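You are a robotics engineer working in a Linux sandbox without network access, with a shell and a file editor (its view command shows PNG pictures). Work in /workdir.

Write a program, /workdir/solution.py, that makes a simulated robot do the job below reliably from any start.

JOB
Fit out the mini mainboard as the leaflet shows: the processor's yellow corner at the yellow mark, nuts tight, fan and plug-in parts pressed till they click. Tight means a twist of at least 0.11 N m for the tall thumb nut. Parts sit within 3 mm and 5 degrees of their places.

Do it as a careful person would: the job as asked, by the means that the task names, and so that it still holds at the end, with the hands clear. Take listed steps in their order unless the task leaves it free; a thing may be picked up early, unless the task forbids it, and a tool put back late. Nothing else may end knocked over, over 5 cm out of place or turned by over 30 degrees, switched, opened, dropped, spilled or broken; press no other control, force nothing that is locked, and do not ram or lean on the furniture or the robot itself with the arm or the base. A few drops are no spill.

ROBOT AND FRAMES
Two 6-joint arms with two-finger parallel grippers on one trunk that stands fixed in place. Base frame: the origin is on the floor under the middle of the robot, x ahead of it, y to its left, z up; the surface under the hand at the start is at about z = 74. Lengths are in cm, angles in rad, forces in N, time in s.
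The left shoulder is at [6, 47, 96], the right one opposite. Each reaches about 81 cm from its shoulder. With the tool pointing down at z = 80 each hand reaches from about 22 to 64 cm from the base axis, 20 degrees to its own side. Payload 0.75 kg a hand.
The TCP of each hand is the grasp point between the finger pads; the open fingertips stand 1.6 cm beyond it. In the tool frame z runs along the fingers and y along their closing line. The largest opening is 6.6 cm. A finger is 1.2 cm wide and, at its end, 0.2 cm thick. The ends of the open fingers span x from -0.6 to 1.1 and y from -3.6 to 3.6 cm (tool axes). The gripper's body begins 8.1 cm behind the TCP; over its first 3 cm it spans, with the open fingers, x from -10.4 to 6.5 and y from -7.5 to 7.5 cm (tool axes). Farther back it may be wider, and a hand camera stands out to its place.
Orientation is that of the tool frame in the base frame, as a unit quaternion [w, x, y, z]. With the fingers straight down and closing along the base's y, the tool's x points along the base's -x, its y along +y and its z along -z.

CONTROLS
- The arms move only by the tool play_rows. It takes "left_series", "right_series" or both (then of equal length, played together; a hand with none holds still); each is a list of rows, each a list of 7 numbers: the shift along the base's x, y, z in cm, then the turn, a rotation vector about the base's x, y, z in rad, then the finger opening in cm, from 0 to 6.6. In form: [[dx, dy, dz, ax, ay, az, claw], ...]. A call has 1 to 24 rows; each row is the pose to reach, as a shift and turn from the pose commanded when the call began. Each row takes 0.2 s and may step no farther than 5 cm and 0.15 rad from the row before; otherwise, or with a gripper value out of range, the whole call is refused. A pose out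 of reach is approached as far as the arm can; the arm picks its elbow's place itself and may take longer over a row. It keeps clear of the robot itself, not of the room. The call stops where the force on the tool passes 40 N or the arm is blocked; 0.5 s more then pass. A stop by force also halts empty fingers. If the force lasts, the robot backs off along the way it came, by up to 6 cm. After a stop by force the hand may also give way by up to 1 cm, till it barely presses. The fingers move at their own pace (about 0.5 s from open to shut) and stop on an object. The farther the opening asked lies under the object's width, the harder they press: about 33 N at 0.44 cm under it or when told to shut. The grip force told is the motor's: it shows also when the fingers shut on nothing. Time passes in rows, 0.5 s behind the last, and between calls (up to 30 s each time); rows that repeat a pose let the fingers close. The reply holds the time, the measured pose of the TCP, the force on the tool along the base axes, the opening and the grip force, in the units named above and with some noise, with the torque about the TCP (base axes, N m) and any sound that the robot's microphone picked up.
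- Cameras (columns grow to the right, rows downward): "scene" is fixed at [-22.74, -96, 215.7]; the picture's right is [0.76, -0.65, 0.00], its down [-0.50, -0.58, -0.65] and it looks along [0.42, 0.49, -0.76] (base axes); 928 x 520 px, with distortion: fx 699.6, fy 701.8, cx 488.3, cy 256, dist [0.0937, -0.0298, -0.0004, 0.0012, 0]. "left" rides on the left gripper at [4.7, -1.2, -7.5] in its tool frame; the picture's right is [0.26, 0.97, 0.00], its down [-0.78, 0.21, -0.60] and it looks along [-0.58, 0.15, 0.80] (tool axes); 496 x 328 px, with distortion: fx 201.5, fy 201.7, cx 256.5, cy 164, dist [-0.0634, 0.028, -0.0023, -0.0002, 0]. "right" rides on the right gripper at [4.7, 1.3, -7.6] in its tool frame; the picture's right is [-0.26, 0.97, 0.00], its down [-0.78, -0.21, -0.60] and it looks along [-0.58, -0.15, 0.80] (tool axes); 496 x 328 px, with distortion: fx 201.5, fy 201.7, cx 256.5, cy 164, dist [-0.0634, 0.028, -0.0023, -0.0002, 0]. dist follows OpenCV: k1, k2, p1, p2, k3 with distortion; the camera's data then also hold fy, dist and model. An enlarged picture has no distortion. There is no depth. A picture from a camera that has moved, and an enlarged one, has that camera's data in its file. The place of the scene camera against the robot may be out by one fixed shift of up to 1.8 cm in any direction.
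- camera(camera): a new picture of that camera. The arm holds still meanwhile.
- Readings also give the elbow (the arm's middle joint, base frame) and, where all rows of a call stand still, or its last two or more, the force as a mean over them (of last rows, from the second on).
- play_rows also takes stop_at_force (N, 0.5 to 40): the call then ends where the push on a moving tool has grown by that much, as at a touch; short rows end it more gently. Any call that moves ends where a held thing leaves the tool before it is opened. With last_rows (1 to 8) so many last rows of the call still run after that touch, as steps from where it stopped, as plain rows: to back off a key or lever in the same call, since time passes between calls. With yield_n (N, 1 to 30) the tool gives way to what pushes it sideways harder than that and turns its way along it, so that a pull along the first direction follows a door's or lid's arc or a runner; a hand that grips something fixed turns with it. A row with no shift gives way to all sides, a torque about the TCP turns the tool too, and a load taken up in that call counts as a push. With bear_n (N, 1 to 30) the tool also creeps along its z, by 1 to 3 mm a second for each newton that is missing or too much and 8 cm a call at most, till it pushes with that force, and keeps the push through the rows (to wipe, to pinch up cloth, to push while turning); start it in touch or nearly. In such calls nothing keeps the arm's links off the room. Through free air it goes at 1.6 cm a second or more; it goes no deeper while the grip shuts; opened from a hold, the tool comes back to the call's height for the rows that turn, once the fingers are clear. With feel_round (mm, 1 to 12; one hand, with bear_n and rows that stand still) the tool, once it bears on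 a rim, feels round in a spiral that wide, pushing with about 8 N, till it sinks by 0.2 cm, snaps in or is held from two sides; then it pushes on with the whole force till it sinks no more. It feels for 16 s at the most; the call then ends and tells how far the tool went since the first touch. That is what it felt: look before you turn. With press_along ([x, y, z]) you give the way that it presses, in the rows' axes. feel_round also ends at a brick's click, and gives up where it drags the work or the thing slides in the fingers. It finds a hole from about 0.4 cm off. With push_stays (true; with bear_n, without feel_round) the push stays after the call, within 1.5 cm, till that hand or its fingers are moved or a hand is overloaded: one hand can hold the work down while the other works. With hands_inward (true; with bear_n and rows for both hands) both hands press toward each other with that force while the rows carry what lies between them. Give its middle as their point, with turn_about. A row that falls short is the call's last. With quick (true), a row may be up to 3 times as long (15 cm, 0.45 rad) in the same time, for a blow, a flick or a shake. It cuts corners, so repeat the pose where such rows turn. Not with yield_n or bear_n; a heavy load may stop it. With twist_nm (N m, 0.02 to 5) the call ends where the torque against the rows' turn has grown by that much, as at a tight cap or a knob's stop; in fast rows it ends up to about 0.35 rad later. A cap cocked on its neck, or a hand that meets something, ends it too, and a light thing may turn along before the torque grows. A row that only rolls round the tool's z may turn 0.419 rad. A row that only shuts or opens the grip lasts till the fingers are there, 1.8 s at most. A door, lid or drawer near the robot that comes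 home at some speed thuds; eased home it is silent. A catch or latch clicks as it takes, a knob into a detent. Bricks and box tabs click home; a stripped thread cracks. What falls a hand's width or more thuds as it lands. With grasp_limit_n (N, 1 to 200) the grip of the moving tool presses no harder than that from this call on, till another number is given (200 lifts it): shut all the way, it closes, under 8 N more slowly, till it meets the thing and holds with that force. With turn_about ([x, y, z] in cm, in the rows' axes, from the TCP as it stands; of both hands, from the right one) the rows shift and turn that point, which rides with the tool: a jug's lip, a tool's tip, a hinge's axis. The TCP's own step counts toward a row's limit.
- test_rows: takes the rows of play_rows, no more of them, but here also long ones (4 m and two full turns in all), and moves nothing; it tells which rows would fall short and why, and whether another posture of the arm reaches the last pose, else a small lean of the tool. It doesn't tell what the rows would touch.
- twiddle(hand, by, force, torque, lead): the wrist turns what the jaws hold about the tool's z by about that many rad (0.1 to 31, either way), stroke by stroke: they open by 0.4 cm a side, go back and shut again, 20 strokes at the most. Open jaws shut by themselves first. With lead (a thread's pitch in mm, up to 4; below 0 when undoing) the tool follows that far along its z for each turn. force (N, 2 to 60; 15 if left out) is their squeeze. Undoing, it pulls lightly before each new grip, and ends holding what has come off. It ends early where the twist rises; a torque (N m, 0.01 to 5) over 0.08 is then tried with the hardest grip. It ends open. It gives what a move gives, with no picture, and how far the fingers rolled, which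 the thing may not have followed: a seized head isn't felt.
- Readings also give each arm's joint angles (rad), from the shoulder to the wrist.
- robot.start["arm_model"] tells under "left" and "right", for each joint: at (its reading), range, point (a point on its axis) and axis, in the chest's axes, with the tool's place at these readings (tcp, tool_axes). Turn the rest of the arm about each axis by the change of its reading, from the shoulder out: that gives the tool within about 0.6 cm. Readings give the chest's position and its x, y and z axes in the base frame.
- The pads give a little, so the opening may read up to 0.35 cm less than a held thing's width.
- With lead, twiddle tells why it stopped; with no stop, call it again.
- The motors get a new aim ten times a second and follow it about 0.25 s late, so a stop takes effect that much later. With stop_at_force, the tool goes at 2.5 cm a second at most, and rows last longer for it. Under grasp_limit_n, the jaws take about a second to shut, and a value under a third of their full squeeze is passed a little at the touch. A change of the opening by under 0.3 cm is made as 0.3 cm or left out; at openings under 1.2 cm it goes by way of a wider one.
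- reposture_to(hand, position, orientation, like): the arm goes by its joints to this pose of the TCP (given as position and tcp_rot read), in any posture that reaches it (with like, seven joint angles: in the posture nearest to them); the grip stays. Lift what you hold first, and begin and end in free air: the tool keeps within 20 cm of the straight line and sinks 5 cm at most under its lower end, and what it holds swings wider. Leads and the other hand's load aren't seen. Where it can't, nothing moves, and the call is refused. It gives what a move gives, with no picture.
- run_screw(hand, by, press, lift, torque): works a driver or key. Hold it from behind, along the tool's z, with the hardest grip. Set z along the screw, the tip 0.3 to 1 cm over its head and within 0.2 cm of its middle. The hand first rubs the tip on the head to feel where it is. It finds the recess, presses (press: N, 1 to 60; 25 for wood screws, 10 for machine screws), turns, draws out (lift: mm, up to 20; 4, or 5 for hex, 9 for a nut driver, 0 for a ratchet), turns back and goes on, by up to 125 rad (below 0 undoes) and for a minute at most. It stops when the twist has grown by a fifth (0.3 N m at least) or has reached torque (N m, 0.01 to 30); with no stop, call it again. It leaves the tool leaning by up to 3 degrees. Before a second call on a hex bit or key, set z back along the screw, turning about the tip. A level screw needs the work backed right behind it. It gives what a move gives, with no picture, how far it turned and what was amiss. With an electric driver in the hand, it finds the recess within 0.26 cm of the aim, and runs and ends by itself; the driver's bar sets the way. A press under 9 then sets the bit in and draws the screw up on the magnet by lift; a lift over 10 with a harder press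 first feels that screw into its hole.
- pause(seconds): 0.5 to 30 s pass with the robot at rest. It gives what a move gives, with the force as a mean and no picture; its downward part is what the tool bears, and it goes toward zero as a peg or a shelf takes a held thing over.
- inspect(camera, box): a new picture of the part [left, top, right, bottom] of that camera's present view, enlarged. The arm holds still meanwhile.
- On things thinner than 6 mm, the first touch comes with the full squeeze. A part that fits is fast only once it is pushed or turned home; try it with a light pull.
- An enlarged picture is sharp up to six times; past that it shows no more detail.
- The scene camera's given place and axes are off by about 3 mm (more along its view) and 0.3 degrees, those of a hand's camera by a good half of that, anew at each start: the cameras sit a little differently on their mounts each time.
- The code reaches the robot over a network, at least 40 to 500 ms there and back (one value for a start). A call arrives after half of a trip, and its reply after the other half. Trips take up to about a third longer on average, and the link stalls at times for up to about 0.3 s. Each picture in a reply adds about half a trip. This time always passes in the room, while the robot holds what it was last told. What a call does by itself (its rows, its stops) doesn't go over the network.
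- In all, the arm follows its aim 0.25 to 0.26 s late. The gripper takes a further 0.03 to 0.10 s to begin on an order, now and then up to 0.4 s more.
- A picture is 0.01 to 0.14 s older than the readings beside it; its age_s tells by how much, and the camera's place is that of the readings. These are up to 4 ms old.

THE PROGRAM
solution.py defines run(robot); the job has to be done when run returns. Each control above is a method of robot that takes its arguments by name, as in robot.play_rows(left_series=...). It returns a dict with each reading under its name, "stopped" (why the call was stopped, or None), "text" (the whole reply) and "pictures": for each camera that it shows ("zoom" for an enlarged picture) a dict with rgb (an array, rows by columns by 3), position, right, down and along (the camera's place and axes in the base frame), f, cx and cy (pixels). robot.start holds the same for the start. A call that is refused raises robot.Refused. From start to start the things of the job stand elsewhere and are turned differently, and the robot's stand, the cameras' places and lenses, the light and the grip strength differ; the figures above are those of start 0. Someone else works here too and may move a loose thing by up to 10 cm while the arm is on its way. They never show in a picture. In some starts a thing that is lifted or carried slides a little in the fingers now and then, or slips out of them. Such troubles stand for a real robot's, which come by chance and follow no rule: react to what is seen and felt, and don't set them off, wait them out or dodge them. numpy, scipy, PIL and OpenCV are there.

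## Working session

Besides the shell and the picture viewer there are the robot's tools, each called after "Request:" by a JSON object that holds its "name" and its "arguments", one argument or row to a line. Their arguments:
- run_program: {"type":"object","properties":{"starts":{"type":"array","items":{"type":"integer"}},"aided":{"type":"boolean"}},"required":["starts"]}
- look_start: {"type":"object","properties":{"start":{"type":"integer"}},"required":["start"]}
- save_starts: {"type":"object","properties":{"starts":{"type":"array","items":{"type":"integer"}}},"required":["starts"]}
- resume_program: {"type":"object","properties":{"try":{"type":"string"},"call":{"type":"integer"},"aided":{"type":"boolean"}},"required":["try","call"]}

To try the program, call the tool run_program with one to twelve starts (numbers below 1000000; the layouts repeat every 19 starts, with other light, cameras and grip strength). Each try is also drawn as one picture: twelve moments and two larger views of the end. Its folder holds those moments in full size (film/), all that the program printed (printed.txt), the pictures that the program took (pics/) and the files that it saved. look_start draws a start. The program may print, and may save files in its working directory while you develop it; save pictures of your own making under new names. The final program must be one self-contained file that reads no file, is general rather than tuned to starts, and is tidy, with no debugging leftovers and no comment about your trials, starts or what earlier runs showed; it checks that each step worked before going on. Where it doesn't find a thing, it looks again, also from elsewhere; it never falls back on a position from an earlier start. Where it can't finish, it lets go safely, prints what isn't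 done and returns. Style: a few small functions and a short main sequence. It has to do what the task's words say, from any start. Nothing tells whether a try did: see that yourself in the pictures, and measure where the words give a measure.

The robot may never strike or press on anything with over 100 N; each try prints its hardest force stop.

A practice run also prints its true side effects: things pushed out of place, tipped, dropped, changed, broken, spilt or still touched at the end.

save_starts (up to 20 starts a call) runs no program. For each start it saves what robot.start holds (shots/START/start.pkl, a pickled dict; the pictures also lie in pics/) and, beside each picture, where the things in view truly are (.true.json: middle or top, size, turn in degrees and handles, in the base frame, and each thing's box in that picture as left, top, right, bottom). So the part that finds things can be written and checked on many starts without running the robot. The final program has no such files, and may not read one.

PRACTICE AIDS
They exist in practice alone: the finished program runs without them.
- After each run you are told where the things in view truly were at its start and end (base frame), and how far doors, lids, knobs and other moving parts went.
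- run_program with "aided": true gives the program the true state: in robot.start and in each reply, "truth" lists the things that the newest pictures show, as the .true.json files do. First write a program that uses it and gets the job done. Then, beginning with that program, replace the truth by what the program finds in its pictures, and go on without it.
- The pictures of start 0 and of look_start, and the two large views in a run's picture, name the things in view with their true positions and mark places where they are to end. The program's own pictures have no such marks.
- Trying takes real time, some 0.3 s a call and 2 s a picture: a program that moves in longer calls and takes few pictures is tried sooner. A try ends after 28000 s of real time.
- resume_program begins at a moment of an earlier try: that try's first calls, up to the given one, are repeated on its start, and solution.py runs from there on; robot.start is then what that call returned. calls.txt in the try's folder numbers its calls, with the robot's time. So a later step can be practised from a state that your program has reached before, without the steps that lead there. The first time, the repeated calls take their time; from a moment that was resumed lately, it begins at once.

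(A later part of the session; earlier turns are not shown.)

```bash
cd /workdir; cat src/9_moves.py src/9b_seat.py src/9c_main.py; cat devrun.py
```

```text
def between(hand, A, B, step):
    """Joint angles, one set a row, that lead from one tool pose to another."""
    start, end = hand.joints(A), hand.joints(B)
    rows = max(np.linalg.norm(A[:3, 3] - B[:3, 3]) / step, np.abs(end - start).max() / .135, angle(A, B) / .135)
    return list(np.linspace(start, end, int(rows) + 2)[1:])


def travel(world, hand, T):
    """Moves to a pose: straight up, across where the gripper and its load clear everything, and straight down."""
    points, relief, start = gripper_points(hand.opening)[0], Relief(world.scene()), hand.true(hand.wanted)
    if hand.held:
        points = np.vstack([points, apply(hand.held.T, cloud(hand.held.solids))])
    ways = []
    for extra, vias in (0, []), (3, []), (7, []), (3, [hand.home]), (10, [hand.home]):
        up, down = (shifted(end, Z * (np.clip(relief.depth(end[None], points, 3)[0] + 1.2, 0, 12) + extra)) for end in (start, T))
        across = [q for A, B in zip([up, *vias], [*vias, down]) for q in between(hand, A, B, 3.5)]
        ways.append((max(relief.depth(hand.true(np.array(across)), points, 3).max(), -.5), up, across, down))
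    _, up, across, down = min(ways, key=lambda way: way[0])
    hand.trim = np.zeros(6)
    hand.play([*between(hand, start, up, 1.8), hand.joints(up), *across, hand.joints(down), *between(hand, down, T, 1.5)])


def park(world, hand):
    if np.linalg.norm(hand.pose[:3, 3] - hand.home[:3, 3]) > 3:
        travel(world, hand, hand.home)


def sight(world, seer, hand, points):
    """A view of the points from either hand, that knows what the working hand and its load hide."""
    view = seer.look(points)
    if seer is not hand:
        view.covers += [(finger_shape(hand.width, .1, None), hand.pose), (GRIPPER, hand.pose)]
    if hand.held:
        view.covers += [(hidden(hand.held.solids, .15), hand.pose @ hand.held.T)]
    return view


def watch(world, hand, board, shift):
    """Finds the board in a view from the idle hand. Gives the view."""
    watcher = world.other(hand)
    view = sight(world, watcher, hand, corners(BOARD[:1], board))
    world.watched, share = register(world, watcher, [view], board, shift, .3)
    if share < .48:
        world.board_lost = True
        raise Setback("the board isn't where it was")
    return view


def follow_board(world, hand):
    """Follows the board, which slides when it is worked on, with the idle hand's camera. Gives the view."""
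    before = world.watched
    view = watch(world, hand, before, 0)
    world.board = world.board @ inv(before) @ world.watched
    return view


def approach(world, hand, T):
    """Brings one hand to a pose over the board and the other to where it can watch, and finds the board with both."""
    watcher = world.other(hand)
    if np.linalg.norm(hand.pose[:3, 3] - T[:3, 3]) > 12:
        park(world, watcher)
    travel(world, hand, T)
    post = aimed(watcher, T[:3, 3] * (1, 1, 0) + Z * (TABLE + 2), 0, .6, 38)
    if np.linalg.norm(watcher.pose[:3, 3] - post[:3, 3]) > 3:
        travel(world, watcher, post)
    watch(world, hand, levelled(world.board, TABLE), .4)
    board, share = register(world, hand, [sight(world, hand, hand, corners(BOARD[:1], world.watched))], world.watched, .25)
    world.board = board if share > .5 else world.watched


def yellowness(views, T):
    """How yellow the views are where the processor's yellow corner would be."""
    spot = apply(T, np.array([[-1., -1, .58], [-1.2, -.7, .58], [-.7, -1.2, .58]]))
    seen = [view.colours(view.project(spot)[None])[0][view.sharpness(spot) > 0] for view in views]
    red, green, blue = np.log(np.vstack(seen + [np.ones((1, 3))]) + .05).mean(0)
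    return (red + green) / 2 - blue


def identify(world, thing, T, views):
    """Fits a loose part in close views, and settles the quarter turns that its outline leaves open."""
    scene, count = world.scene(thing), {'processor': 4, 'heat sink': 2, 'cooler': 2}.get(thing.kind, 1)
    tries = [fit_loose(thing.kind, T @ turn, .2, views, scene) for turn in turns(4)[:count]]
    return max(tries, key=lambda t: t[1] + 3 * (thing.kind == 'processor' and yellowness(views, t[0])))


def review(world, hand, thing):
    """Looks at a loose part and its neighbours from close by, and corrects their poses. Gives the views."""
    centre = middle(thing.solids, thing.T)
    views = [hand.look(around(centre, 11))]
    board, share = register(world, hand, views, levelled(world.board, TABLE), .4, .2)
    world.board = board if share > .6 else world.board
    for other in world.loose:
        if other is not thing and np.linalg.norm(corners(other.solids, other.T) - centre, axis=1).min() < 8:
            T, share = fit_loose(other.kind, other.T, .3, views, world.scene(other))
            other.T = T if share > .6 else other.T
    T, share = fit_about(thing.solids, thing.T, doubt_of(thing.kind, thing.T, .5, .4), views, world.scene(thing), around(0, 1))
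    for searched in (False, True):
        if share > .45:
            views[1:] = [hand.look(corners(hidden(thing.solids, .6), T))]
            T, share = identify(world, thing, T, views)
        if share > .55:
            thing.T = T
            return views
        if not searched:
            area = grid(*[np.arange(-12, 12, CELL)] * 2, [0])[:, :, 0] + (*centre[:2], TABLE)
            T, share = find([Backdrop(views[0], world.scene(thing))], thing.kind, area, world.scene(thing))
    world.thing_lost = True
    raise Setback(f"the {thing.kind} isn't where it was seen")


def hover(world, step):
    """Brings a hand over the handiest part for a step, and plans the grasp on what it sees from there."""
    route, things = Route(world, step), [thing for thing in world.loose if thing.kind == step.kind]
    if not things:
        world.thing_lost = True
        raise Setback(f'no {step.kind} was found')
    thing = min(things, key=lambda thing: route.take(thing)[0])
    looked = None
    for _ in range(5):
        cost, hand, tool, thing.hold = route.take(thing)
        T = thing.T @ tool
        if np.isinf(cost):
            break
        if looked is hand and angle(T, hand.pose) < .3 and np.linalg.norm(T[:3, 3] - hand.pose[:3, 3]) < 9:
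            return hand, thing, tool, views
        park(world, world.other(hand))
        travel(world, hand, shifted(T, 3.5 * Z - 3.5 * T[:3, 2]))
        hand.grip(thing.hold.width + 3)
        looked, views = hand, review(world, hand, thing)
    raise Setback(f'no way was found to take the {step.kind}')


def fetch(world, step):
    """Takes a part for a step, and lifts it."""
    hand, thing, tool, views = hover(world, step)
    width = thing.hold.width
    hand.grip(width + PLAY)
    tips = apply(thing.T @ tool @ FINGERS, Z * TIP)[2]
    above = corners(thing.solids, thing.T)[:, 2].max() - tips + 1.1
    hand.go(shifted(thing.T @ tool, Z * max(above, 4)))
    hand.settle(shifted(thing.T @ tool, Z * above), .2)
    views.append(hand.look(corners(hidden(thing.solids, .4), thing.T)))
    T, share = fit_loose(thing.kind, thing.T, .15, views[1:], world.scene(thing))
    if share < .4:
        raise Setback(f'the {thing.kind} has moved')
    thing.T = thing.origin = T
    for higher in (0, .15):
        hand.grip(width + PLAY)
        if np.abs(hand.settle(shifted(T @ tool, Z * higher), .09)).max() > .4:
            raise Setback(f"the fingers didn't get down to the {thing.kind}")
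        hand.grip(0)
        if hand.width < width + .1:
            break
    if not -.38 < hand.width - width < .1:
        raise Setback(f"the {thing.kind} wasn't gripped as planned")
    world.loose.remove(thing)
    in_tool = inv(hand.pose) @ T
    hand.held, thing.T, thing.width = thing, shifted(in_tool, -Y * apply(in_tool, middle(thing.solids))[1]), hand.width
    hand.go(shifted(hand.pose, Z * 4), .8)
    return hand


def fit_held(world, hand, views, carried=False):
    """Corrects the pose of the held part, which may tilt between the fingers, or slide far on its way. Tells if it was seen."""
    thing, T, along = hand.held, hand.pose @ hand.held.T, unit(np.cross(hand.pose[:3, 1], Z))
    reach = min(np.ptp(corners(thing.solids, T) @ along) / 2, 3.6)
    slides = [-.6 * Z, *(way * by * along for by in np.arange(.6, reach + .1, .6) for way in (-1, 1))]
    doubt = spread_about(T, hand.pose @ pose(Z * 1.2), (.22, .06, .22), (.015, .07, .02))
    T, share = fit_about(thing.solids, T, doubt, views, [(BENCH[0], world.board), *world.scene()], slides * carried)
    if share > .33:
        thing.T = inv(hand.pose) @ T
    return share > .33


def let_go(hand, force=2):
    """Opens the fingers with no side load on them and draws them up. Gives the part, with its pose on the bench."""
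    hand.push(-force * Z)
    thing, hand.held = hand.held, None
    thing.T = hand.pose @ thing.T
    hand.grip(thing.width + PLAY)
    hand.go(shifted(hand.pose, Z * 4), .8)
    return thing


def lay_down(world, hand, place):
    """Sets the held part down on a free spot of the bench."""
    park(world, world.other(hand))
    travel(world, hand, shifted(place @ inv(hand.held.T), Z * 2))
    if not hand.held.hold.rough:
        fit_held(world, hand, [hand.look(corners(hidden(hand.held.solids, .5), hand.pose @ hand.held.T))], True)
    T = place @ inv(hand.held.T)
    if np.abs(hand.settle(shifted(T, Z * 1), .15)).max() > .5:
        raise Setback(f"the {hand.held.kind} didn't get down to the bench")
    hand.go(shifted(T, Z * -.45), .2)
    world.loose.append(let_go(hand))
def close_views(world, hand, solids, seat):
    """Close views of a part, held or on its seat, from both hands. They are set by the board, in the working hand's frame."""
    watcher, wide = world.other(hand), follow_board(world, hand)
    frame = corners(hidden(solids, .4), world.board @ seat)
    if hand.held:
        frame = np.vstack([frame, corners(hidden(solids, .3), hand.pose @ hand.held.T)])
    own, side = sight(world, hand, hand, frame), sight(world, watcher, hand, apply(world.watched @ inv(world.board), frame))
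    board, share = register(world, hand, [sight(world, hand, hand, corners(BOARD[:1], world.board)), own], world.board, .12)
    world.board = board if share > .45 else world.board
    side.T = world.board @ inv(register(world, watcher, [wide, side], world.watched, .12)[0]) @ side.T
    for view in (own, side) if hand.held else ():
        view.covers.pop()
    return [own, side]


def misplacement(solids, seat, T):
    """How far a part's foot stands aside of its seat, and how far above or below their places its corners are at most."""
    points = corners(solids)
    d = apply(inv(seat) @ T, points) - points
    return np.linalg.norm(d[points[:, 2] < .01, :2], axis=1).max(), np.abs(d[:, 2]).max()


def inspect(world, hand, step, height):
    """Measures how high a part stands over its seat. One that is off its seat counts as loose again."""
    views, seat = close_views(world, hand, step.solids, step.T), world.board @ step.T
    T, share = fit(step.solids, shifted(seat, Z * height), np.array([.1, .1, .15, .03, .03, .02]), views,
                   [(BENCH[0], world.board), *world.scene(step)], 5)
    aside, lift = misplacement(step.solids, seat, T)
    wrong_way = step.kind == 'processor' and yellowness(views, T) < .1
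    amiss = share < .3 or aside > .25 or lift > PARTS[step.kind].rest + .09 or wrong_way
    if (share > .5 and aside > .45 and step.kind != 'nut') if step.fast else amiss:
        world.mounted.remove(step)
        step.fast = False
        world.loose.append(Thing(step.kind, T))
        raise Setback(f"the {step.kind} doesn't sit on its seat")
    return (inv(seat) @ T)[2, 3]


def outward(hand, T):
    return spin(Z, hand.bearing(T[:3, 3] - WRIST * T[:3, 2])) @ X


def peck(hand, goal, part, short, toe=np.eye(4)):
    """Lines the held part's toe up over its goal, by the joints that swing it sideways, and dips it with the others.

    It comes down `short` of the goal, since the soft arm slides outward on what it meets. Gives the miss."""
    T, still = goal @ inv(hand.held.T), [0, 3, 5]
    goal, held, out = goal @ toe, hand.held.T @ toe, outward(hand, T)
    across, reach = np.cross(Z, out), min(np.abs(corners(hand.held.solids)[:, :2]).max(), 3) * (part.fold < 24)
    start, end = (hand.joints(shifted(T, Z * (part.rim + up) - out * (short + up / 4.5))) for up in (.45, 0))
    start[still] = end[still]
    above, bias = hand.true(start), np.zeros(2)
    if np.abs(hand.settle(above, .15)).max() > .5:
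        raise Setback(f"the {hand.held.kind} didn't get to its place over the seat")
    for again in range(8):
        end[still] = hand.q[still]
        landing = hand.true(end) @ held
        miss = np.array([across @ (landing - goal)[:3, 3], offset(goal, landing)[5]])
        if np.hypot(*miss * (1, reach)) < .035:
            break
        bias -= .4 * miss * bool(again)
        aim = goal @ pose(turn=Z * bias[1]) @ inv(goal) @ shifted(above, across * bias[0])
        hand.play([hand.joints(shifted(aim, (across + Z) * back)) for back in (.6, .6, .48, .36, .24, .12, 0)])
    start[still] = end[still] = hand.q[still]
    hand.play(list(np.linspace(start, end + (end - start) * (part.rim - part.inside + .2) / .45, 5)[1:]))
    return (hand.pose @ held - goal)[:3, 3]


def tuck(world, hand, step, goal, short):
    """Sets a memory module's far end into the slot and slides it up to the slot's end. Sunk there, it holds the module upright."""
    part, way = PARTS[step.kind], np.sign(goal[:3, 1] @ outward(hand, goal @ inv(hand.held.T)))
    seat, toe, force = inv(world.board) @ goal, pose(Y * way * 6.65), 5 * way * goal[:3, 1] - 6 * Z
    step.toe, held = way * seat[:3, 1], hand.held.T @ toe

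    def slanted(T, by):
        return T @ pose(turn=-X * way * by)

    peck(hand, slanted(goal @ toe @ pose(-Y * way * .45), .055) @ inv(toe), part, short, toe)
    hand.go(slanted(goal @ toe @ pose((0, way * .2, .17)), .055) @ inv(held), .12)
    hand.push(force)
    for _ in range(2):
        hand.push(force, slanted(hand.pose @ held, -.018) @ inv(held))
    hand.push(-7 * Z)
    seen = fit_held(world, hand, close_views(world, hand, hand.held.solids, seat))
    aside, lift = misplacement(hand.held.solids, world.board @ seat, hand.pose @ hand.held.T)
    return seen and aside < .2 and lift < part.rest and (hand.pose @ hand.held.T @ toe - world.board @ seat @ toe)[2, 3] < part.inside


def sunk_in(world, hand, seat, part):
    """Takes a part that seems to have entered farther in, and tells whether it truly is in."""
    if part.free:
        hand.wanted = hand.q
        hand.go(shifted(world.board @ seat @ inv(hand.held.T), Z * part.free), .3)
        miss = (hand.pose @ hand.held.T - world.board @ seat)[:3, 3]
        return miss[2] < (part.free + part.inside) / 2 and np.hypot(*miss[:2]) < .5
    hand.push(-Z * (10 if part.clicks else 5))
    hand.push(-Z * 3)
    seen = fit_held(world, hand, close_views(world, hand, hand.held.solids, seat))
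    aside, lift = misplacement(hand.held.solids, world.board @ seat, hand.pose @ hand.held.T)
< truncated lines 295-316 >
...gle(world.board @ step.T @ twin, place))
    approach(world, hand, shifted(world.board @ seat @ inv(thing.T), Z * (part.rim + 6)))
    hand.heard = False
    for attempt in range(6 if long else 12):
        if attempt % 3 == 0 or long:
            line_up(world, hand, seat, part.rim + 1.1, attempt == 0)
        else:
            follow_board(world, hand)
        goal = shifted(world.board @ seat, CHANCE.normal(size=3) * (1, 1, 0) * min(.01 * attempt, .05))
        if long:
            entered = tuck(world, hand, step, goal, shortfall(attempt))
        else:
            entered = peck(hand, goal, part, shortfall(attempt))[2] < part.inside + .05 * (not part.free)
            entered = entered and sunk_in(world, hand, seat, part)
        if entered:
            let_go(hand, 8 if long else 2)
            world.mounted.append(step)
            step.fast = hand.heard
            return inspect(world, hand, step, part.rest / 2)
    raise Setback(f"the {step.kind} didn't go in")


def click_in(world, step):
    """Presses on a part with the fingertips, harder and harder, till it clicks."""
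    hand, tool = best_press(world, step)
    aside = CHANCE.normal(size=3) * np.ptp(corners(step.solids), axis=0) * (.05, .05, 0) * bool(world.setbacks)
    approach(world, hand, shifted(world.board @ step.T @ tool, Z * 2.5))
    parted = .3 * (step.kind == 'memory')  # a narrow ridge centres itself between the tips
    hand.grip(parted)
    T = world.board @ step.T @ shifted(tool, aside + step.toe)
    hand.settle(shifted(T, Z * (PARTS[step.kind].rest + .5)), .08)
    hand.heard = False
    hand.go(T, .25)
    for force in (10, 17, 22, 26, 30, 33):
        if not hand.heard:
            hand.push(-Z * force, shifted(T, Z * (hand.pose - T)[2, 3]))
    step.fast |= hand.heard
    hand.push(0 * Z)
    hand.grip(5 * parted)
    hand.go(shifted(T, Z * 3.5))
    hand.grip(4)
    height = inspect(world, hand, step, 0)
    if height > (.2 if hand.heard else .1 if step.fast else .05):
        raise Setback(f"the {step.kind} didn't click")


def stroke(hand, poses, squeeze):
    """Grips the nut, turns it through the poses, lets go and turns back. Gives the twist at the end of the turn."""
    path, slack = list(hand.joints(poses)), .2 if squeeze == FULL_SQUEEZE else .3
    if np.linalg.norm(hand.pose[:3, 3] - poses[0, :3, 3]) > slack:
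        hand.settle(poses[0], slack * .65)
    hand.grip(0, squeeze)
    if hand.width < 1.6:
        raise Setback("the nut wasn't gripped")
    hand.play([*path[1:-1:2], path[-1]], quick=True)
    twist = abs(hand.reply[hand.side + '_torque'][2])
    hand.grip(NUT_OPENING)
    hand.play([*path[-2:0:-2], path[0]], quick=True)
    return twist


def screw(world, hand, step, tools, height, turn, squeeze):
    """Turns a nut by so many rad, stroke by stroke. Gives the last twist and the nut's height as it is seen afterwards."""
    sweep = (len(tools) - 1) * 2 * np.pi / 48
    hand.settle(shifted(world.board @ step.T @ tools[0], Z * (height + 1.4)), .15)
    for count in range(int(np.ceil(turn / sweep))):
        if count % (1 if squeeze == FULL_SQUEEZE else 4) == 0 < count:
            follow_board(world, hand)
        height = max(height - sweep * PITCH / 2 / np.pi, 0)
        twist = stroke(hand, shifted(world.board @ step.T @ tools, Z * height), squeeze)
        step.fast = True
    hand.go(shifted(world.board @ step.T @ tools[0], Z * 3))
    return twist, max(inspect(world, hand, step, height), 0)


def gentle():
    return 13


def tighten(world, step):
    """Runs a nut down with a light grip, which can't drag the board. Then turns it with the hardest one till the fingers slide."""
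    hand, tools = best_stroke(world, step)
    approach(world, hand, shifted(world.board @ step.T @ tools[0], Z * 3))
    hand.grip(NUT_OPENING)
    height, squeeze, spare = max(inspect(world, hand, step, .3), 0), gentle(), 0
    for _ in range(9):
        due, before = height / PITCH * 2 * np.pi, height
        if height < .07:
            squeeze = FULL_SQUEEZE
        turn = min(due + 4, 22)
        twist, height = screw(world, hand, step, tools, height, turn, squeeze)
        if squeeze == FULL_SQUEEZE:
            spare = max(spare + turn - due * (not spare), 0)
            if height < .12 and spare > (3 if twist > .125 else 11):
                return
        elif turn > due or before - height < .06:
            squeeze = FULL_SQUEEZE
    raise Setback("the nut didn't go down")
def steps(board):
    """The leaflet's steps: each part with its seat on the board. The studs farthest from the robot come first."""
    studs = sorted(STUDS, key=lambda stud: -apply(board, np.r_[stud, 0])[0])
    seats = [('processor', SOCKET, 1.5), ('heat sink', (2.6, -6.2), 1.5), ('drive', (-3.6, -6.2), 1.5),
             ('radio', (-7.2, 1.2), 1.6), *(('spacer', stud, 1.36) for stud in studs), ('cooler', SOCKET, 2.1),
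             *(('nut', stud, 2.72) for stud in studs), ('fan', SOCKET, 4.89), *(('memory', (x, .8), 1.5) for x in SLOTS)]
    return [Thing(kind, pose((*at, height))) for kind, at, height in seats]


def fit_part(world, step):
    """Brings a part to its seat, by way of stops on the bench if need be, and makes it fast."""
    for _ in range(5):
        if step in world.mounted:
            break
        hand = next((hand for hand in world.hands if hand.held), None)
        if world.thing_lost and not hand:
            survey(world)
        stale = bool(hand) and world.setbacks > 1
        hand = hand or fetch(world, step)
        at_seat, place = Route(world, step).put(hand, stale)
        insert(world, hand, step, place) if at_seat else lay_down(world, hand, place)
    if step not in world.mounted:
        raise Setback(f"the {step.kind} didn't get to its seat")
    if step.kind == 'nut':
        tighten(world, step)
    elif PARTS[step.kind].clicks:
        click_in(world, step)


def withdraw(world):
    """Frees the fingers of all but a part that they carry, and takes both hands home."""
    for hand in world.hands:
        hand.push(0 * Z)
        if hand.held and abs(hand.width - hand.held.width) > .3:
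            hand.held, world.thing_lost = None, True
        if not hand.held:
            hand.grip(hand.width + PLAY)
    for hand in world.hands:
        park(world, hand)
        hand.swing(hand.home)


def persist(world, task, *arguments):
    """Tries a task again after each setback, from a clean state. Tells whether it got done."""
    for world.setbacks in range(8):
        try:
            if world.setbacks:
                withdraw(world)
            if world.board_lost:
                relocate(world)
            task(world, *arguments)
            return True
        except (Setback, world.hands[0].robot.Refused) as setback:
            print('Trying again, because', setback)
    return False


def relocate(world):
    """Finds the board anew with a free hand."""
    hand = next(hand for hand in world.hands if not hand.held)
    parts = [Solid(apply(T, s.corners), s.colour, s.sides) for solids, T in world.parts(np.eye(4)) for s in solids]
    world.board, world.board_lost = locate_board(hand, parts), False
    hand.swing(hand.home)


def prepare(world):
    world.board = calibrate(world.hands)
    world.due = steps(world.board)


def finish(world):
    """Puts down whatever is still held, and takes the hands away."""
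    for hand in world.hands:
        if hand.held:
            lay_down(world, hand, hand.held.origin)
        park(world, hand)


def run(robot):
    world = World(robot)
    if not persist(world, prepare):
        return print("Nothing is done: the board wasn't found.")
    while world.due and persist(world, fit_part, world.due[0]):
        world.due.pop(0)
    persist(world, finish)
    print('Not done: ' + ', '.join(step.kind for step in world.due) if world.due else 'The board is fitted out.')
import traceback as _tb
RESUME = None
STOP_AFTER = None
ONLY = None
MINUTES = 85
ATTEMPTS = 4
RANDOM = False
class D: robot = None; fits = []; plays = []; depth = 0; file = None; world = None; notes = []
def log(*a):
    if D.file is None: D.file = open('log.txt', 'w')
    t = next((l[3].get('time') for l in D.robot.log[::-1] if l[3].get('time') is not None), 0) if D.robot else 0
    print(f'[{D.robot.n} {t:.0f}s]', ' ' * D.depth + ' '.join(map(str, a)), file=D.file, flush=True)
def brief(o):
    if isinstance(o, Thing): return o.kind
    if isinstance(o, Hand): return o.side
    if isinstance(o, (World, Part, View, Route)): return ''
    if isinstance(o, np.ndarray):
        if o.shape == (4, 4): return f'<{o[0,3]:.2f} {o[1,3]:.2f} {o[2,3]:.2f} y{np.degrees(np.arctan2(o[1,0],o[0,0])):.0f} t{np.degrees(np.arccos(min(abs(o[2,2]),1))):.0f}>'
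        return str(o.round(3).tolist()) if o.size < 8 else f'arr{o.shape}'
    if isinstance(o, (tuple, list)): return '(' + ' '.join(filter(None, map(brief, o))) + ')' if len(o) < 7 else ''
    if isinstance(o, (float, np.floating)): return f'{o:.3f}'
    if isinstance(o, Solid): return ''
    return str(o)
def _wrap(name, owner=None, entry=False):
    f = getattr(owner, name) if owner else globals()[name]
    def g(*a, **k):
        args = ' '.join(filter(None, map(brief, a)))
        if entry: log(name, args); D.depth += 1
        try: r = f(*a, **k)
        except Exception as e:
            if not getattr(e, 'told', 0): log('!!', name, type(e).__name__, e); e.told = 1
            raise
        finally: D.depth -= entry
        if not entry: log(name, args, '->', brief(r))
        elif r is not None: log(' =', name, brief(r))
        return r
    setattr(owner, name, g) if owner else globals().__setitem__(name, g)
for _n in 'calibrate survey hover fetch lay_down insert click_in tighten withdraw relocate review inspect finish sunk_in screw line_up'.split(): _wrap(_n, entry=True)
for _n in 'fit_mount locate_board peck tuck misplacement yellowness best_press let_go travel'.split(): _wrap(_n)
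for _n in 'settle',: _wrap(_n, Hand)
for _n in 'put',: _wrap(_n, Route)
_fit, _snap, _play, _push, _grip, _stroke, _persist, _run, _stock = fit, Hand.snap, Hand.play, Hand.push, Hand.grip, stroke, persist, run, take_stock
def _meta(v): return dict(number=v.number, T=v.T.copy(), covers=list(v.covers), f=v.f, centre=v.centre, mean=v.rgb.mean((0, 1)), shape=getattr(v, 'shape', None))
def fit(solids, start, spread, views, scene=(), rounds=4):
    T, share = _fit(solids, start, spread, views, scene, rounds)
    f = _sys._getframe(1); names = []
    while f: names.append(f.f_code.co_name); f = f.f_back
    names = [n for n in names if n not in ('g', '<listcomp>', '<genexpr>')]
    if 'take_stock' not in names and 'board_in' not in names and 'find' not in names:
        kind = next((k for k, s in SHAPES.items() if s is solids), '?')
        D.fits.append(dict(n=D.robot.n, who=names[:3], kind=kind, solids=solids, start=start, spread=spread, views=[_meta(v) for v in views], scene=list(scene), rounds=rounds, T=T, share=share))
        d = offset(start, T); move = middle(solids, T) - middle(solids, start) if solids else d[:3]
        log(f'fit#{len(D.fits)-1}', names[0], kind, [v.number for v in views], f'share {share:.2f} moved', move.round(2).tolist(), np.degrees(d[3:]).round(1).tolist())
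    return T, share
def _snap2(s, *a):
    v = _snap(s, *a); v.number = D.robot.n; return v
def _play2(s, path, quick=False):
    q0, trim = s.q, s.trim; _play(s, path, quick)
    D.plays.append(dict(n=D.robot.n, side=s.side, q0=q0, path=np.array(path[-6:]), trim=trim, aim=inverse(s.side, s.aim), q=s.q, held=s.held and s.held.kind, who=_sys._getframe(1).f_code.co_name))
def _force(s): return np.round(s.reply.get(s.side + '_mean force', s.reply[s.side + '_force']), 1).tolist()
def _push2(s, force, *a):
    T = s.pose; _push(s, force, *a); log('push', brief(force), 'moved', (s.pose - T)[:3, 3].round(2).tolist(), *([(s.pose @ s.held.T - D.world.board)[:3, 3].round(2).tolist(), 'slant', round(np.degrees((s.pose @ s.held.T)[2, 1]), 1)] if s.held else []), 'read', _force(s), 'HEARD' * s.heard)
def _grip2(s, opening, *a):
    new = opening != s.opening; _grip(s, opening, *a)
    if new and not D.quiet: log('grip', s.side, round(opening, 2), '->', s.width, s.reply[s.side + '_grasp_force'])
D.quiet = False
def stroke(hand, poses, squeeze):
    n = len(D.robot.log); D.quiet = True
    try: return _stroke(hand, poses, squeeze)
    finally:
        D.quiet = False; s = hand.side
        log('stroke', len(poses), squeeze, [(l[3][s + '_width'], l[3][s + '_torque'][2], l[3][s + '_position'][2]) for l in D.robot.log[n:]], 'end miss', (hand.pose - poses[0])[:3, 3].round(2).tolist())
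def take_stock(world, views):
    _stock(world, views); log('stock', ' '.join(f'{t.kind}{brief(t.T)}' for t in world.loose))
def persist(world, task, *a):
    D.world = world; dump(world, f'ck{D.robot.n}.pkl'); log('======', task.__name__, *map(brief, a), 'cpu', round(_time.process_time()), _time.strftime('%H:%M:%S'))
    if STOP_AFTER and a and a[0].kind == STOP_AFTER: return False
    if ONLY and a and a[0].kind not in ONLY: return True
    def limited(world, *a):
        if world.setbacks >= ATTEMPTS and a: raise GiveUp()
        return task(world, *a)
    try: return _persist(world, limited, *a)
    except GiveUp:
        log('GAVE UP', a[0].kind); D.notes.append(a[0].kind); _persist(world, finish)
        for h in world.hands:
            if h.held: h.held = None; h.grip(5); park(world, h)
        return a[0].kind not in ('processor', 'spacer', 'cooler') or skip_stack(world)
class GiveUp(Exception): pass
def skip_stack(world):
    world.due[1:] = [s for s in world.due[1:] if s.kind not in ('cooler', 'nut', 'fan')]; return True
_print = print
def print(*a, **k):
    if not str(a[0]).startswith('Trying again'): _print(*a, **k)
    elif 'file' not in k: D.again = getattr(D, 'again', []) + [str(a[1])[:40]]
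D.t0 = _time.time()
Hand.snap, Hand.play, Hand.push, Hand.grip = _snap2, _play2, _push2, _grip2
def _call_hook(name, r):
    if _time.time() - D.t0 > MINUTES * 60: raise TimeoutError('dev budget')
    e = extra(r) if name != 'inspect' else ''
    if 'heard' in e or r.get('stopped'): log('**', _re.sub(r'(left|right) joints allow[^|]*\|? ?', '', e))
def run(robot):
    global World, prepare
    D.robot = robot = Proxy(robot); robot.hook = _call_hook
    try:
        if RESUME:
            import glob
            robot.n = int(_re.search(r'ck(\d+)', RESUME)[1]); world = undump(RESUME, robot)
            while world.due and persist(world, fit_part, world.due[0]): world.due.pop(0)
            persist(world, finish); print('due', [s.kind for s in world.due])
        else: _run(robot)
    except Exception:
        log(_tb.format_exc()[-1500:]); print(_tb.format_exc()[-200:])
    finally:
        log('END cpu', round(_time.process_time())); print('setbacks', getattr(D, 'again', []), 'gave up', D.notes, 'calls', robot.n, 'min', round((_time.time() - D.t0) / 60)); dump(dict(fits=D.fits, plays=D.plays, log=robot.log, world=D.world), 'rec.pkl')
```

```bash
cd /workdir; sed -n 92,128p src/9b_seat.py; cat mm.py lg.sh mt.py; RUN=055 python3 mm.py 79 80 82 84 85 89 | cut -c1-400
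```

```text
        hand.wanted = hand.q
        hand.go(shifted(world.board @ seat @ inv(hand.held.T), Z * part.free), .3)
        miss = (hand.pose @ hand.held.T - world.board @ seat)[:3, 3]
        return miss[2] < (part.free + part.inside) / 2 and np.hypot(*miss[:2]) < .5
    hand.push(-Z * (10 if part.clicks else 5))
    hand.push(-Z * 3)
    seen = fit_held(world, hand, close_views(world, hand, hand.held.solids, seat))
    aside, lift = misplacement(hand.held.solids, world.board @ seat, hand.pose @ hand.held.T)
    return seen and aside < .16 and lift < part.inside + .03


def line_up(world, hand, seat, height, carried):
    """Holds the part over its seat and measures how it lies in the fingers, once more if that has changed much."""
    for _ in range(3):
        before = hand.held.T
        hand.go(shifted(world.board @ seat @ inv(before), Z * height), 1)
        seen = fit_held(world, hand, close_views(world, hand, hand.held.solids, seat), carried)
        if seen and np.linalg.norm((hand.held.T - before)[:3, 3]) < .5:
            break
        carried = True


def shortfall(attempt):
    return .07 + CHANCE.normal() * min(.02 * attempt, .05)


def insert(world, hand, step, place):
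    """Feels the held part into its seat and lets it go there."""
    part, thing, long = PARTS[step.kind], hand.held, step.kind == 'memory'
    seat = step.T @ min(turns(part.fold), key=lambda twin: angle(world.board @ step.T @ twin, place))
    approach(world, hand, shifted(world.board @ seat @ inv(thing.T), Z * (part.rim + 6)))
    hand.heard = False
    for attempt in range(6 if long else 12):
        if attempt % 3 == 0 or long:
            line_up(world, hand, seat, part.rim + 1.1, attempt == 0)
        else:
            follow_board(world, hand)
# mm.py start... : memory x/tilt in the board frame over the calls (changes only)
exec(open('/workdir/mt.py').read().split("if __name__=='__main__' and")[0])
for s in sys.argv[1:]:
    r=rec(f"{os.environ.get('RUN','055')}_start{s}"); B=None; out=[]; last=None
    for l in r['log']:
        T=l[3].get('truth') or []; bb=[t for t in T if 'mainboard' in t['name']]
        if bb: B=true_pose(bb[0])
        if B is None: continue
        m=sorted((round(apply(inv(B),np.array(t['centre']))[0],1),t['tilt'],round(t['foot_top_z'][0]-74,1)) for t in T if 'memory module' in t['name'] and 75.2<t['foot_top_z'][0]<75.65 and t['foot_top_z'][1]<78.95)
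        m=[(float(a),b) for a,b,c in m]
        if m and [b for a,b in m]!=last: out.append(f'{l[0]}:{m}'.replace(' ','')); last=[b for a,b in m]
    print(s,' '.join(out[-9:]))
#!/bin/bash
# lg.sh TAG FROM TO : compact log
f=$(ls -d /workdir/runs/*$1 | tail -1)/log.txt
awk -v a=$2 -v b=$3 '{n=substr($1,2)+0; if(n>=a && n<=b) print}' $f | grep -v -E "${4:-register|identify|travel| = review| = hover|yellowness}" | sed -E 's/ [0-9]+s\]/]/; s/, / /g; s/-0\.0([] ])/0\1/g; s/ +/ /g' | cut -c1-170
# mt.py start from to name : truth of a thing in the board frame per call
exec(open('/workdir/rv.py').read().split("if __name__")[0])
import os
def track(r,a,b,name,near=None):
    B=None; last=None
    for l in r['log']:
        T=l[3].get('truth') or []; bb=[t for t in T if 'mainboard' in t['name']]
        if bb: B=true_pose(bb[0]); by=bb[0]['yaw']
        m=[t for t in T if name in t['name'] and 'rest' not in t['name']]
        if a<=l[0]<=b and m:
            m=min(m,key=lambda t:np.linalg.norm(apply(inv(B),np.array(t['centre']))[:2]-(near or (0,0))))
            side=next((k[:-7] for k in l[2] if k.endswith('_series')),None)
            s=f"{apply(inv(B),np.array(m['centre'])).round(2).tolist()} {np.round(np.array(m['foot_top_z'])-74,1).tolist()} y{m['yaw']-by:.0f}"
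            if side or s!=last: print('  ',l[0],s,*( [l[3][side+'_force'],l[3][side+'_width']] if side else []))
            last=s
if __name__=='__main__' and sys.argv[0].endswith('mt.py'): track(rec(f"{os.environ.get('RUN','050')}_start{sys.argv[1]}"),int(sys.argv[2]),int(sys.argv[3]),sys.argv[4],tuple(map(float,sys.argv[5:7])) or None)
79 1299:[(5.3,9)] 1300:[(5.3,8)] 1365:[(5.2,8),(7.3,1)] 1367:[(5.2,8),(7.1,6)]
80 1410:[(4.9,5)] 1412:[(4.8,7)] 1469:[(4.8,7),(7.2,2)] 1471:[(4.8,7),(7.3,1)]
82 1242:[(5.0,1)] 1244:[(5.0,0)] 1300:[(5.0,0),(7.4,2)] 1301:[(4.9,0),(7.4,1)]
84 1592:[(4.8,8)] 1593:[(4.9,7)] 1697:[(4.9,7),(7.6,13)] 1698:[(4.9,7),(7.5,7)]
85 1410:[(5.1,5)] 1411:[(5.1,4)] 1412:[(5.2,8)] 1440:[(5.2,7)] 1473:[(5.2,7),(7.6,12)] 1474:[(5.2,7),(7.6,10)] 1475:[(5.2,7),(7.6,13)]
89 1379:[(5.1,6)] 1381:[(5.3,12)] 1421:[(5.3,11)] 1424:[(5.3,11),(7.9,1)] 1425:[(5.3,11),(8.0,2)] 1431:[(5.3,11)] 1443:[(5.3,12)] 1468:[(5.3,12),(7.4,4)] 1469:[(5.3,12),(7.4,3)]
```

```bash
cd /workdir; cat src/5_find.py; cat build.py; ls runs | tail -30; ls runs/055_start79 | head -50
```

```text
CELL = .4
UP, SIDE = np.zeros(3), Y * np.pi / 2
LIES = {  # turn, height, count and fold of the turns about the vertical; easy kinds and usual ways to lie come first
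    'memory': [(UP, .6, 18, 2), (SIDE, 0, 36, 1)], 'peg rack': [(UP, 0, 24, 2)], 'memory rack': [(UP, 0, 16, 2)],
    'drive': [(UP, 0, 16, 2)], 'radio': [(UP, 0, 12, 2)], 'fan': [(UP, 0, 6, 4)], 'cooler': [(UP, 0, 16, 2)],
    'stand': [(UP, 0, 6, 4)], 'processor': [(UP, 0, 24, 1)], 'heat sink': [(UP, 0, 12, 2)],
    'spacer': [(UP, 0, 1, 1), (SIDE, 0, 6, 2)], 'nut': [(SIDE, 0, 20, 1), (UP, 0, 1, 1), (2 * SIDE, 0, 1, 1)]}
RACKS = {'memory': .6, 'processor': 1.4, 'nut': .74}  # how high parts rest on their racks
HINTS = {('memory', 'memory rack'): [pose((x, 0, -.6)) for x in (-2.1, 2.1)],
         ('stand', 'processor'): pose(Z * 1.4) @ turns(4), ('peg rack', 'nut'): [pose((0, y, .74)) for y in PEGS]}


class Relief:
    """The heights of a scene on a fine grid: as they are, and widened by each of the margins."""
    ORIGIN, STEP, MARGINS = np.array([-10, -90]), .2, np.array([0, .2, .6, 1.2])

    def __init__(self, scene, floor=TABLE):
        self.heights = np.full((4, 550, 900), floor, np.float32)
        for solids, T in scene:
            for solid in solids:
                self.paint(solid, T)
        for k, cells in enumerate(np.rint(self.MARGINS / self.STEP).astype(int)):
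            disc = cv2.getStructuringElement(cv2.MORPH_ELLIPSE, (2 * cells + 1,) * 2)
            self.heights[k] = cv2.dilate(self.heights[0], disc) + max(0, self.MARGINS[k] - .2)

    def cells(self, points):
        cell = np.rint((points[..., :2] - self.ORIGIN) / self.STEP).astype(int)
        return np.moveaxis(np.clip(cell, 0, np.array(self.heights.shape[1:]) - 1), -1, 0)

    def paint(self, solid, T):
        rows, columns = (np.arange(c.min(), c.max() + 1) for c in self.cells(apply(T, solid.corners)))
        normals = solid.planes[:, :3] @ T[:3, :3].T
        beyond = (grid(rows, columns) * self.STEP + self.ORIGIN) @ normals[:, :2].T + solid.planes[:, 3] - normals @ T[:3, 3]
        up = normals[:, 2] > -1e-6
        z = (.05 - beyond) / np.where(up, np.maximum(normals[:, 2], 1e-6), normals[:, 2])
        top, patch = z[..., up].min(-1), (0, *np.ix_(rows, columns))
        self.heights[patch] = np.maximum(self.heights[patch], (top - .05) * (top > z[..., ~up].max(-1)))

    def at(self, points, margin=0):
        return self.heights[(margin, *self.cells(points))]

    def depth(self, poses, points, margins):
        """For each pose, how far the deepest of the points lies within things, or within its margin about them."""
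        depths = [[]]
        for first in range(0, len(poses), 500):
            placed = points @ poses[first:first + 500, :3, :3].transpose(0, 2, 1) + poses[first:first + 500, None, :3, 3]
            depths.append((self.at(placed, margins) - placed[..., 2]).max(1))
        return np.concatenate(depths)


class Backdrop:
    """Knows where a view differs from the things that have been found so far."""

    def __init__(self, view, scene):
        self.view, self.shape = view, tuple((view.size[::-1] + 2) // 3)
        self.pixels = grid(*map(np.arange, self.shape)).reshape(-1, 2)[:, ::-1] * 3.
        self.far, self.expected = np.full(len(self.pixels), np.inf), np.full((len(self.pixels), 3), np.nan)
        self.add([*scene, *view.covers])
        colours = view.rgb[::3, ::3].reshape(-1, 3)
        bare = (self.expected == 1).all(1) & (mismatch(colours, np.ones(3)) < .8)
        if bare.sum() > 500:
            view.rgb /= np.median(colours[bare], 0)
        light = np.log(view.rgb.mean(2) + .15)
        ripple = cv2.GaussianBlur(light, (0, 0), .7) - cv2.GaussianBlur(light, (0, 0), 2)
        self.rough = cv2.GaussianBlur(ripple ** 2, (0, 0), 1.5)[::3, ::3].ravel() / .06 ** 2
        self.seen = cv2.GaussianBlur(view.rgb, (0, 0), .7)[::3, ::3].reshape(-1, 3)
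        self.seen[view.glare[::3, ::3].ravel()] = np.nan

    def add(self, scene):
        for solids, T in scene:
            if len(solids) < 3 or self.view.shows(corners(solids, T)).any():
                far, colour, _ = trace(self.view, self.pixels, [(solids, T)])
                nearer = far < self.far
                self.far[nearer], self.expected[nearer] = far[nearer], colour[nearer]

    def seek(self, solids, glare=.4):
        """Rates each pixel by how much better the colours of a thing would explain it."""
        palette = {shade for s in solids if s.colour
                   for shade in (s.colour, s.sides or s.colour, tuple(np.minimum(np.add(s.colour, glare), 1.5)))}
        striking = self.rough + (np.maximum(self.seen.mean(1) - 1.2, 0) / .25) ** 2
        odd = np.minimum(mismatch(self.seen, self.expected) + striking * (self.expected == 1).all(1), 1)
        some = odd > .15
        miss = np.min([mismatch(self.seen[some], np.array(colour)) for colour in palette], 0)
        self.gain = np.where(np.isnan(odd), np.nan, -.3)
        self.gain[some] = odd[some] - np.minimum(1.5 * miss, 1.1) - .25


def vote(backdrops, points):
    """The mean rating of the points over all views that show them; sharp views count most."""
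    total, count = np.zeros(points.shape[:-1]), np.full(points.shape[:-1], 8.)
    for b in backdrops:
        shown = b.view.shows(points)
        column, row = np.rint(b.view.project(points[shown]) / 3).astype(int).T
        cell, distance = row * b.shape[1] + column, np.linalg.norm(points[shown] - b.view.T[:3, 3], axis=1)
        weight = (np.isfinite(b.gain[cell]) & (distance < b.far[cell] + 1)) * (b.view.f / distance) ** 3
        total[shown] += np.nan_to_num(b.gain[cell]) * weight
        count[shown] += weight
    return total / count


def resting(solids, turn=(0, 0, 0), height=0):
    """The pose of a thing that is turned like this and has its middle over the origin."""
    T = pose(turn=turn)
    return shifted(T, [*-middle(solids, T)[:2], height - corners(solids, T)[:, 2].min()])


def guesses(backdrops, solids, rests, seed):
    """Slides a thing's silhouette about the seed in each of the given poses. Gives the likeliest ones."""
    view = max((b.view for b in backdrops), key=lambda v: v.sharpness(seed[None])[0])
    size = np.ptp(corners(solids), axis=0).max()
    steps = np.linspace(-1, 1, 11) * (.8 + .2 * size)
    shifts = grid(steps, steps, [0]).reshape(-1, 1, 3)
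    disc = CHANCE.uniform(-.75, .75, (1200, 2)) * size * view.f / np.linalg.norm(seed - view.T[:3, 3])
    found = []
    for rest in rests:
        T = shifted(rest, seed * (1, 1, 0) + Z * TABLE)
        pixels = view.project(middle(solids, T)) + disc
        far, colour, _ = trace(view, pixels, [(solids, T)])
        hit = np.flatnonzero(np.isfinite(colour[:, 0]))
        if len(hit):
            points = view.T[:3, 3] + view.rays(pixels[hit[:70]]) * far[hit[:70], None]
            worth = vote(backdrops, points + shifts).mean(1) * len(hit)
            found.append((worth.max(), shifted(T, shifts[worth.argmax(), 0])))
    return [T for worth, T in sorted(found, key=lambda f: -f[0]) if worth > 0][:3]


def doubt_of(kind, T, shift, height):
    """How far a thing that rests at about this pose may be off it. Nuts lie at a slant."""
    solids, slant = SHAPES[kind], .2 if kind == 'nut' else .01
    return spread_about(T, pose(middle(solids, T)), (shift, shift, height + slant), (slant, slant, .1))


def bedded(kind, T):
    """The pose near T in which a thing rests flat on the bench, or on its rack."""
    solids, axis = SHAPES[kind], T[:3, 2]
    flat = unit(axis * ((0, 0, 1) if abs(axis[2]) > .7 else (1, 1, 0)))
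    T = pose(middle(solids, T), np.cross(axis, flat)) @ shifted(T, -middle(solids, T))
    height = corners(solids, T)[:, 2].min() - TABLE
    return shifted(T, Z * (min(0, RACKS.get(kind, 0), key=lambda floor: abs(floor - height)) - height))


def fit_loose(kind, T, shift, views, scene):
    """Fits a loose thing freely and as resting flat. The latter is preferred, since one camera tells little of depth."""
    T, share = fit(SHAPES[kind], T, doubt_of(kind, T, shift, .25), views, scene, 4)
    flat = bedded(kind, T)
    doubt = spread_about(flat, pose(middle(SHAPES[kind], flat)), (.2, .2, .06), (.01, .01, .03))
    flat, flat_share = fit(SHAPES[kind], flat, doubt, views, scene, 4)
    return (flat, flat_share) if flat_share > share - .07 else (T, share)


def refined(views, kind, T, scene):
    """Fits a thing in the views from the place that shows most of it, and if that fails, from the next best."""
    points, places, tries = corners(SHAPES[kind], T), {}, [(T, 0)]
    points = points[np.r_[points.argmin(0), points.argmax(0)]]
    for view in views:
        if view.shows(points).any():
            places.setdefault(view.place, []).append(view)
    for together in sorted(places.values(), key=lambda some: -np.max([v.sharpness(points) for v in some], 0).sum())[:2]:
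        if tries[-1][1] < .7:
            tries.append(fit(SHAPES[kind], T, doubt_of(kind, T, .4, .1), together, scene, 5))
    return best(tries)


def find(backdrops, kind, area, scene, hints=()):
    """Looks for one more thing of a kind, first at the hinted poses. Gives its pose and how sure that is."""
    solids, views, relief = SHAPES[kind], [b.view for b in backdrops], Relief(scene)
    size = np.sort(np.ptp(corners(solids), axis=0))
    for b in backdrops:
        b.seek(solids)
    points = area + Z * middle(solids, resting(solids, *LIES[kind][0][:2]))[2]
    points[..., 2] += np.minimum(relief.at(area) - TABLE, 1.4) * (size[2] < 6)
    heat = cv2.GaussianBlur(np.maximum(vote(backdrops, points), 0), (0, 0), size[1] * .3 / CELL)
    tries = [(None, 0)]

    def consider(T, handicap=0.):
        T, share = refined(views, kind, T, scene)
        buried = relief.at(middle(solids, T), 1) > middle(solids, T)[2] + .3
        tries.append((T, share - handicap - .5 * buried))

    for T in hints:
        if vote(backdrops, middle(solids, T)[None]) > -.1:
            consider(T)
    for _ in range(6):
        seed = points.reshape(-1, 3)[heat.argmax()]
        if heat.max() < .05 or best(tries)[1] > .75:
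            break
        heat[np.linalg.norm(points - seed, axis=-1) < .6 * size[2] + .5] = 0
        near = [b for b in backdrops if b.view.shows(around(seed, size[2] * .3)).any()]
        support = np.median(relief.at(around(seed, 1), 1)) - TABLE
        for number, (turn, height, count, fold) in enumerate(LIES[kind]):
            for floor in {height, max(height, support * (.3 < support < 7))}:
                for T in guesses(near, solids, turns(count, fold) @ resting(solids, turn, floor), seed):
                    consider(T, .2 * (number > 0))
    return best(tries)


def find_table(views):
    """The pose of the middle of the bench's front edge: the one that has grey within its edges and none outside."""
    origin, step = np.array([10, -80]), .25
    area = grid(np.arange(origin[0], 90, step), np.arange(origin[1], 80, step), [TABLE])[:, :, 0]
    total, count = 0, 1e-6
    for view in views:
        pixels = view.project(area)
        shown = view.inside(pixels, 2) & (pixels[..., 1] < .4 * view.size[1])
        total, count = total + shown * np.exp(-2 * mismatch(view.colours(pixels), np.ones(3))), count + shown
    grey = np.where(count > .5, total / count, .5)
    edge = np.array([(0, y, 1, 0) for y in np.linspace(-47, 47, 30)]
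                    + [(x, side * TABLE_HALF, 0, -side) for x in np.linspace(2, 20, 10) for side in (-1, 1)])
    places, tries = grid(np.arange(15, 45, step), np.arange(-22, 22, step)).reshape(-1, 1, 2), []
    for yaw in np.linspace(-.05, .05, 11):
        worth = 0
        for inward in (-2, -.5, .5, 2):
            probes = places + (edge[:, :2] + inward * edge[:, 2:]) @ spin(Z, yaw)[:2, :2].T
            worth += np.sign(inward) * grey[tuple(np.rint((probes - origin) / step).astype(int).T)].mean(0)
        tries.append((pose((*places[worth.argmax(), 0], TABLE), Z * yaw), worth.max()))
    return best(tries)[0]
import sys,glob
parts=[open(f).read() for f in sorted(glob.glob('/workdir/src/[0-9]*.py'))]
core=''.join(p.rstrip('\n')+'\n\n\n' for p in parts).rstrip('\n')+'\n'
open('/workdir/core.py','w').write(core)
extra=''.join('\n\n'+open(f).read() for f in (['/workdir/devkit.py']+sys.argv[1:] if sys.argv[1:] else []))
open('/workdir/solution.py','w').write(core+extra)
052_start61
052_start62
052_start63
052_start64
052_start65
052_start66
052_start67
052_start69
053_start58
053_start59
053_start62
053_start64
053_start69
054_start58
054_start59
054_start62
054_start64
054_start69
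055_start76
055_start78
055_start79
055_start80
055_start81
055_start82
055_start83
055_start84
055_start85
055_start86
055_start87
055_start89
calls.txt
ck0.pkl
ck1136.pkl
ck1202.pkl
ck1307.pkl
ck1373.pkl
ck160.pkl
ck221.pkl
ck285.pkl
ck344.pkl
ck377.pkl
ck416.pkl
ck449.pkl
ck486.pkl
ck529.pkl
ck58.pkl
ck730.pkl
ck865.pkl
ck999.pkl
film
film.png
log.txt
pics
printed.txt
rec.pkl
solution.py
```

```bash
cd /workdir; for s in 76 78 79 80 81 82 84 85 87 89; do echo "== $s"; awk '/====== fit_part memory/{m=1} m' runs/055_start$s/log.txt | grep -E "======| tuck |!!|HEARD|let_go" | sed -E 's/ [0-9]+s\]/]/; s/ +/ /g' | awk '{ if ($0 ~ /tuck/) printf "%s tuck:%s ", $1, $NF; else if ($0 ~ /======/) printf "\n  %s ", $1; else if ($0 ~ /!!/) {sub(/.*Setback/,""); printf "{%s} ", $0} else if ($0 ~ /HEARD/ && $0 !~ /-0.0, -0.0, -0.0|0.0, 0.0, 0.0/) printf "H " }'; echo; done
```

```text
== 76

  [1499] [1537] tuck:True { the memory doesn't sit on its seat} [1593] tuck:False [1615] tuck:False [1645] tuck:False [1677] tuck:False [1707] tuck:False [1733] tuck:False { the memory didn't go in} [1767] tuck:False [1792] tuck:False [1817] tuck:False [1841] tuck:False [1871] tuck:False [1901] tuck:False { the memory didn't go in} [1933] tuck:False [1958] tuck:False [1988] tuck:False [2012] tuck:False [2044] tuck:False [2070] tuck:False { the memory didn't go in} 
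  [2084] { no way was found to take the memory} { the memory has moved} { no way was found to take the memory} { no way was found to take the memory} 
  [2125] 
== 78

  [1448] [1483] tuck:False [1500] tuck:False [1525] tuck:False [1554] tuck:False [1572] tuck:False [1596] tuck:False { the memory didn't go in} [1648] tuck:True H 
  [1674] { no way was found to take the memory} { no way was found to take the memory} { no way was found to take the memory} { no way was found to take the memory} 
  [1704] 
== 79

  [1202] [1240] tuck:False [1258] tuck:False [1279] tuck:True H 
  [1307] [1348] tuck:True H 
  [1373] 
== 80

  [1351] [1386] tuck:True H 
  [1418] [1451] tuck:True H 
  [1477] 
== 81

  [1565] [1604] tuck:True { the memory doesn't sit on its seat} { the memory isn't where it was seen} [1727] tuck:False [1752] tuck:False [1780] tuck:False [1796] tuck:False [1818] tuck:False [1836] tuck:False { the memory didn't go in} [1877] tuck:False [1895] tuck:False [1913] tuck:False [1933] tuck:False {[1934] !! line_up TimeoutError dev budget} 
== 82

  [1188] [1223] tuck:True H 
  [1250] [1284] tuck:True H 
  [1308] 
== 84

  [1505] [1551] tuck:False [1568] tuck:True H 
  [1600] [1652] tuck:False [1673] tuck:True H 
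  [1705] 
== 85

  [1352] [1386] tuck:True H 
  [1418] [1451] tuck:True H 
  [1481] 
== 87

  [1006] [1097] tuck:True { the memory doesn't sit on its seat} { the memory isn't where it was seen} [1219] tuck:False [1238] tuck:False [1256] tuck:False [1282] tuck:False [1301] tuck:False [1321] tuck:False { the memory didn't go in} [1359] tuck:False [1382] tuck:False [1403] tuck:False [1421] tuck:False [1444] tuck:False [1464] tuck:False { the memory didn't go in} 
  [1479] [1515] tuck:True H 
  [1542] 
== 89

  [1323] [1356] tuck:True H 
  [1387] [1430] tuck:False [1450] tuck:True H 
  [1476] 
```

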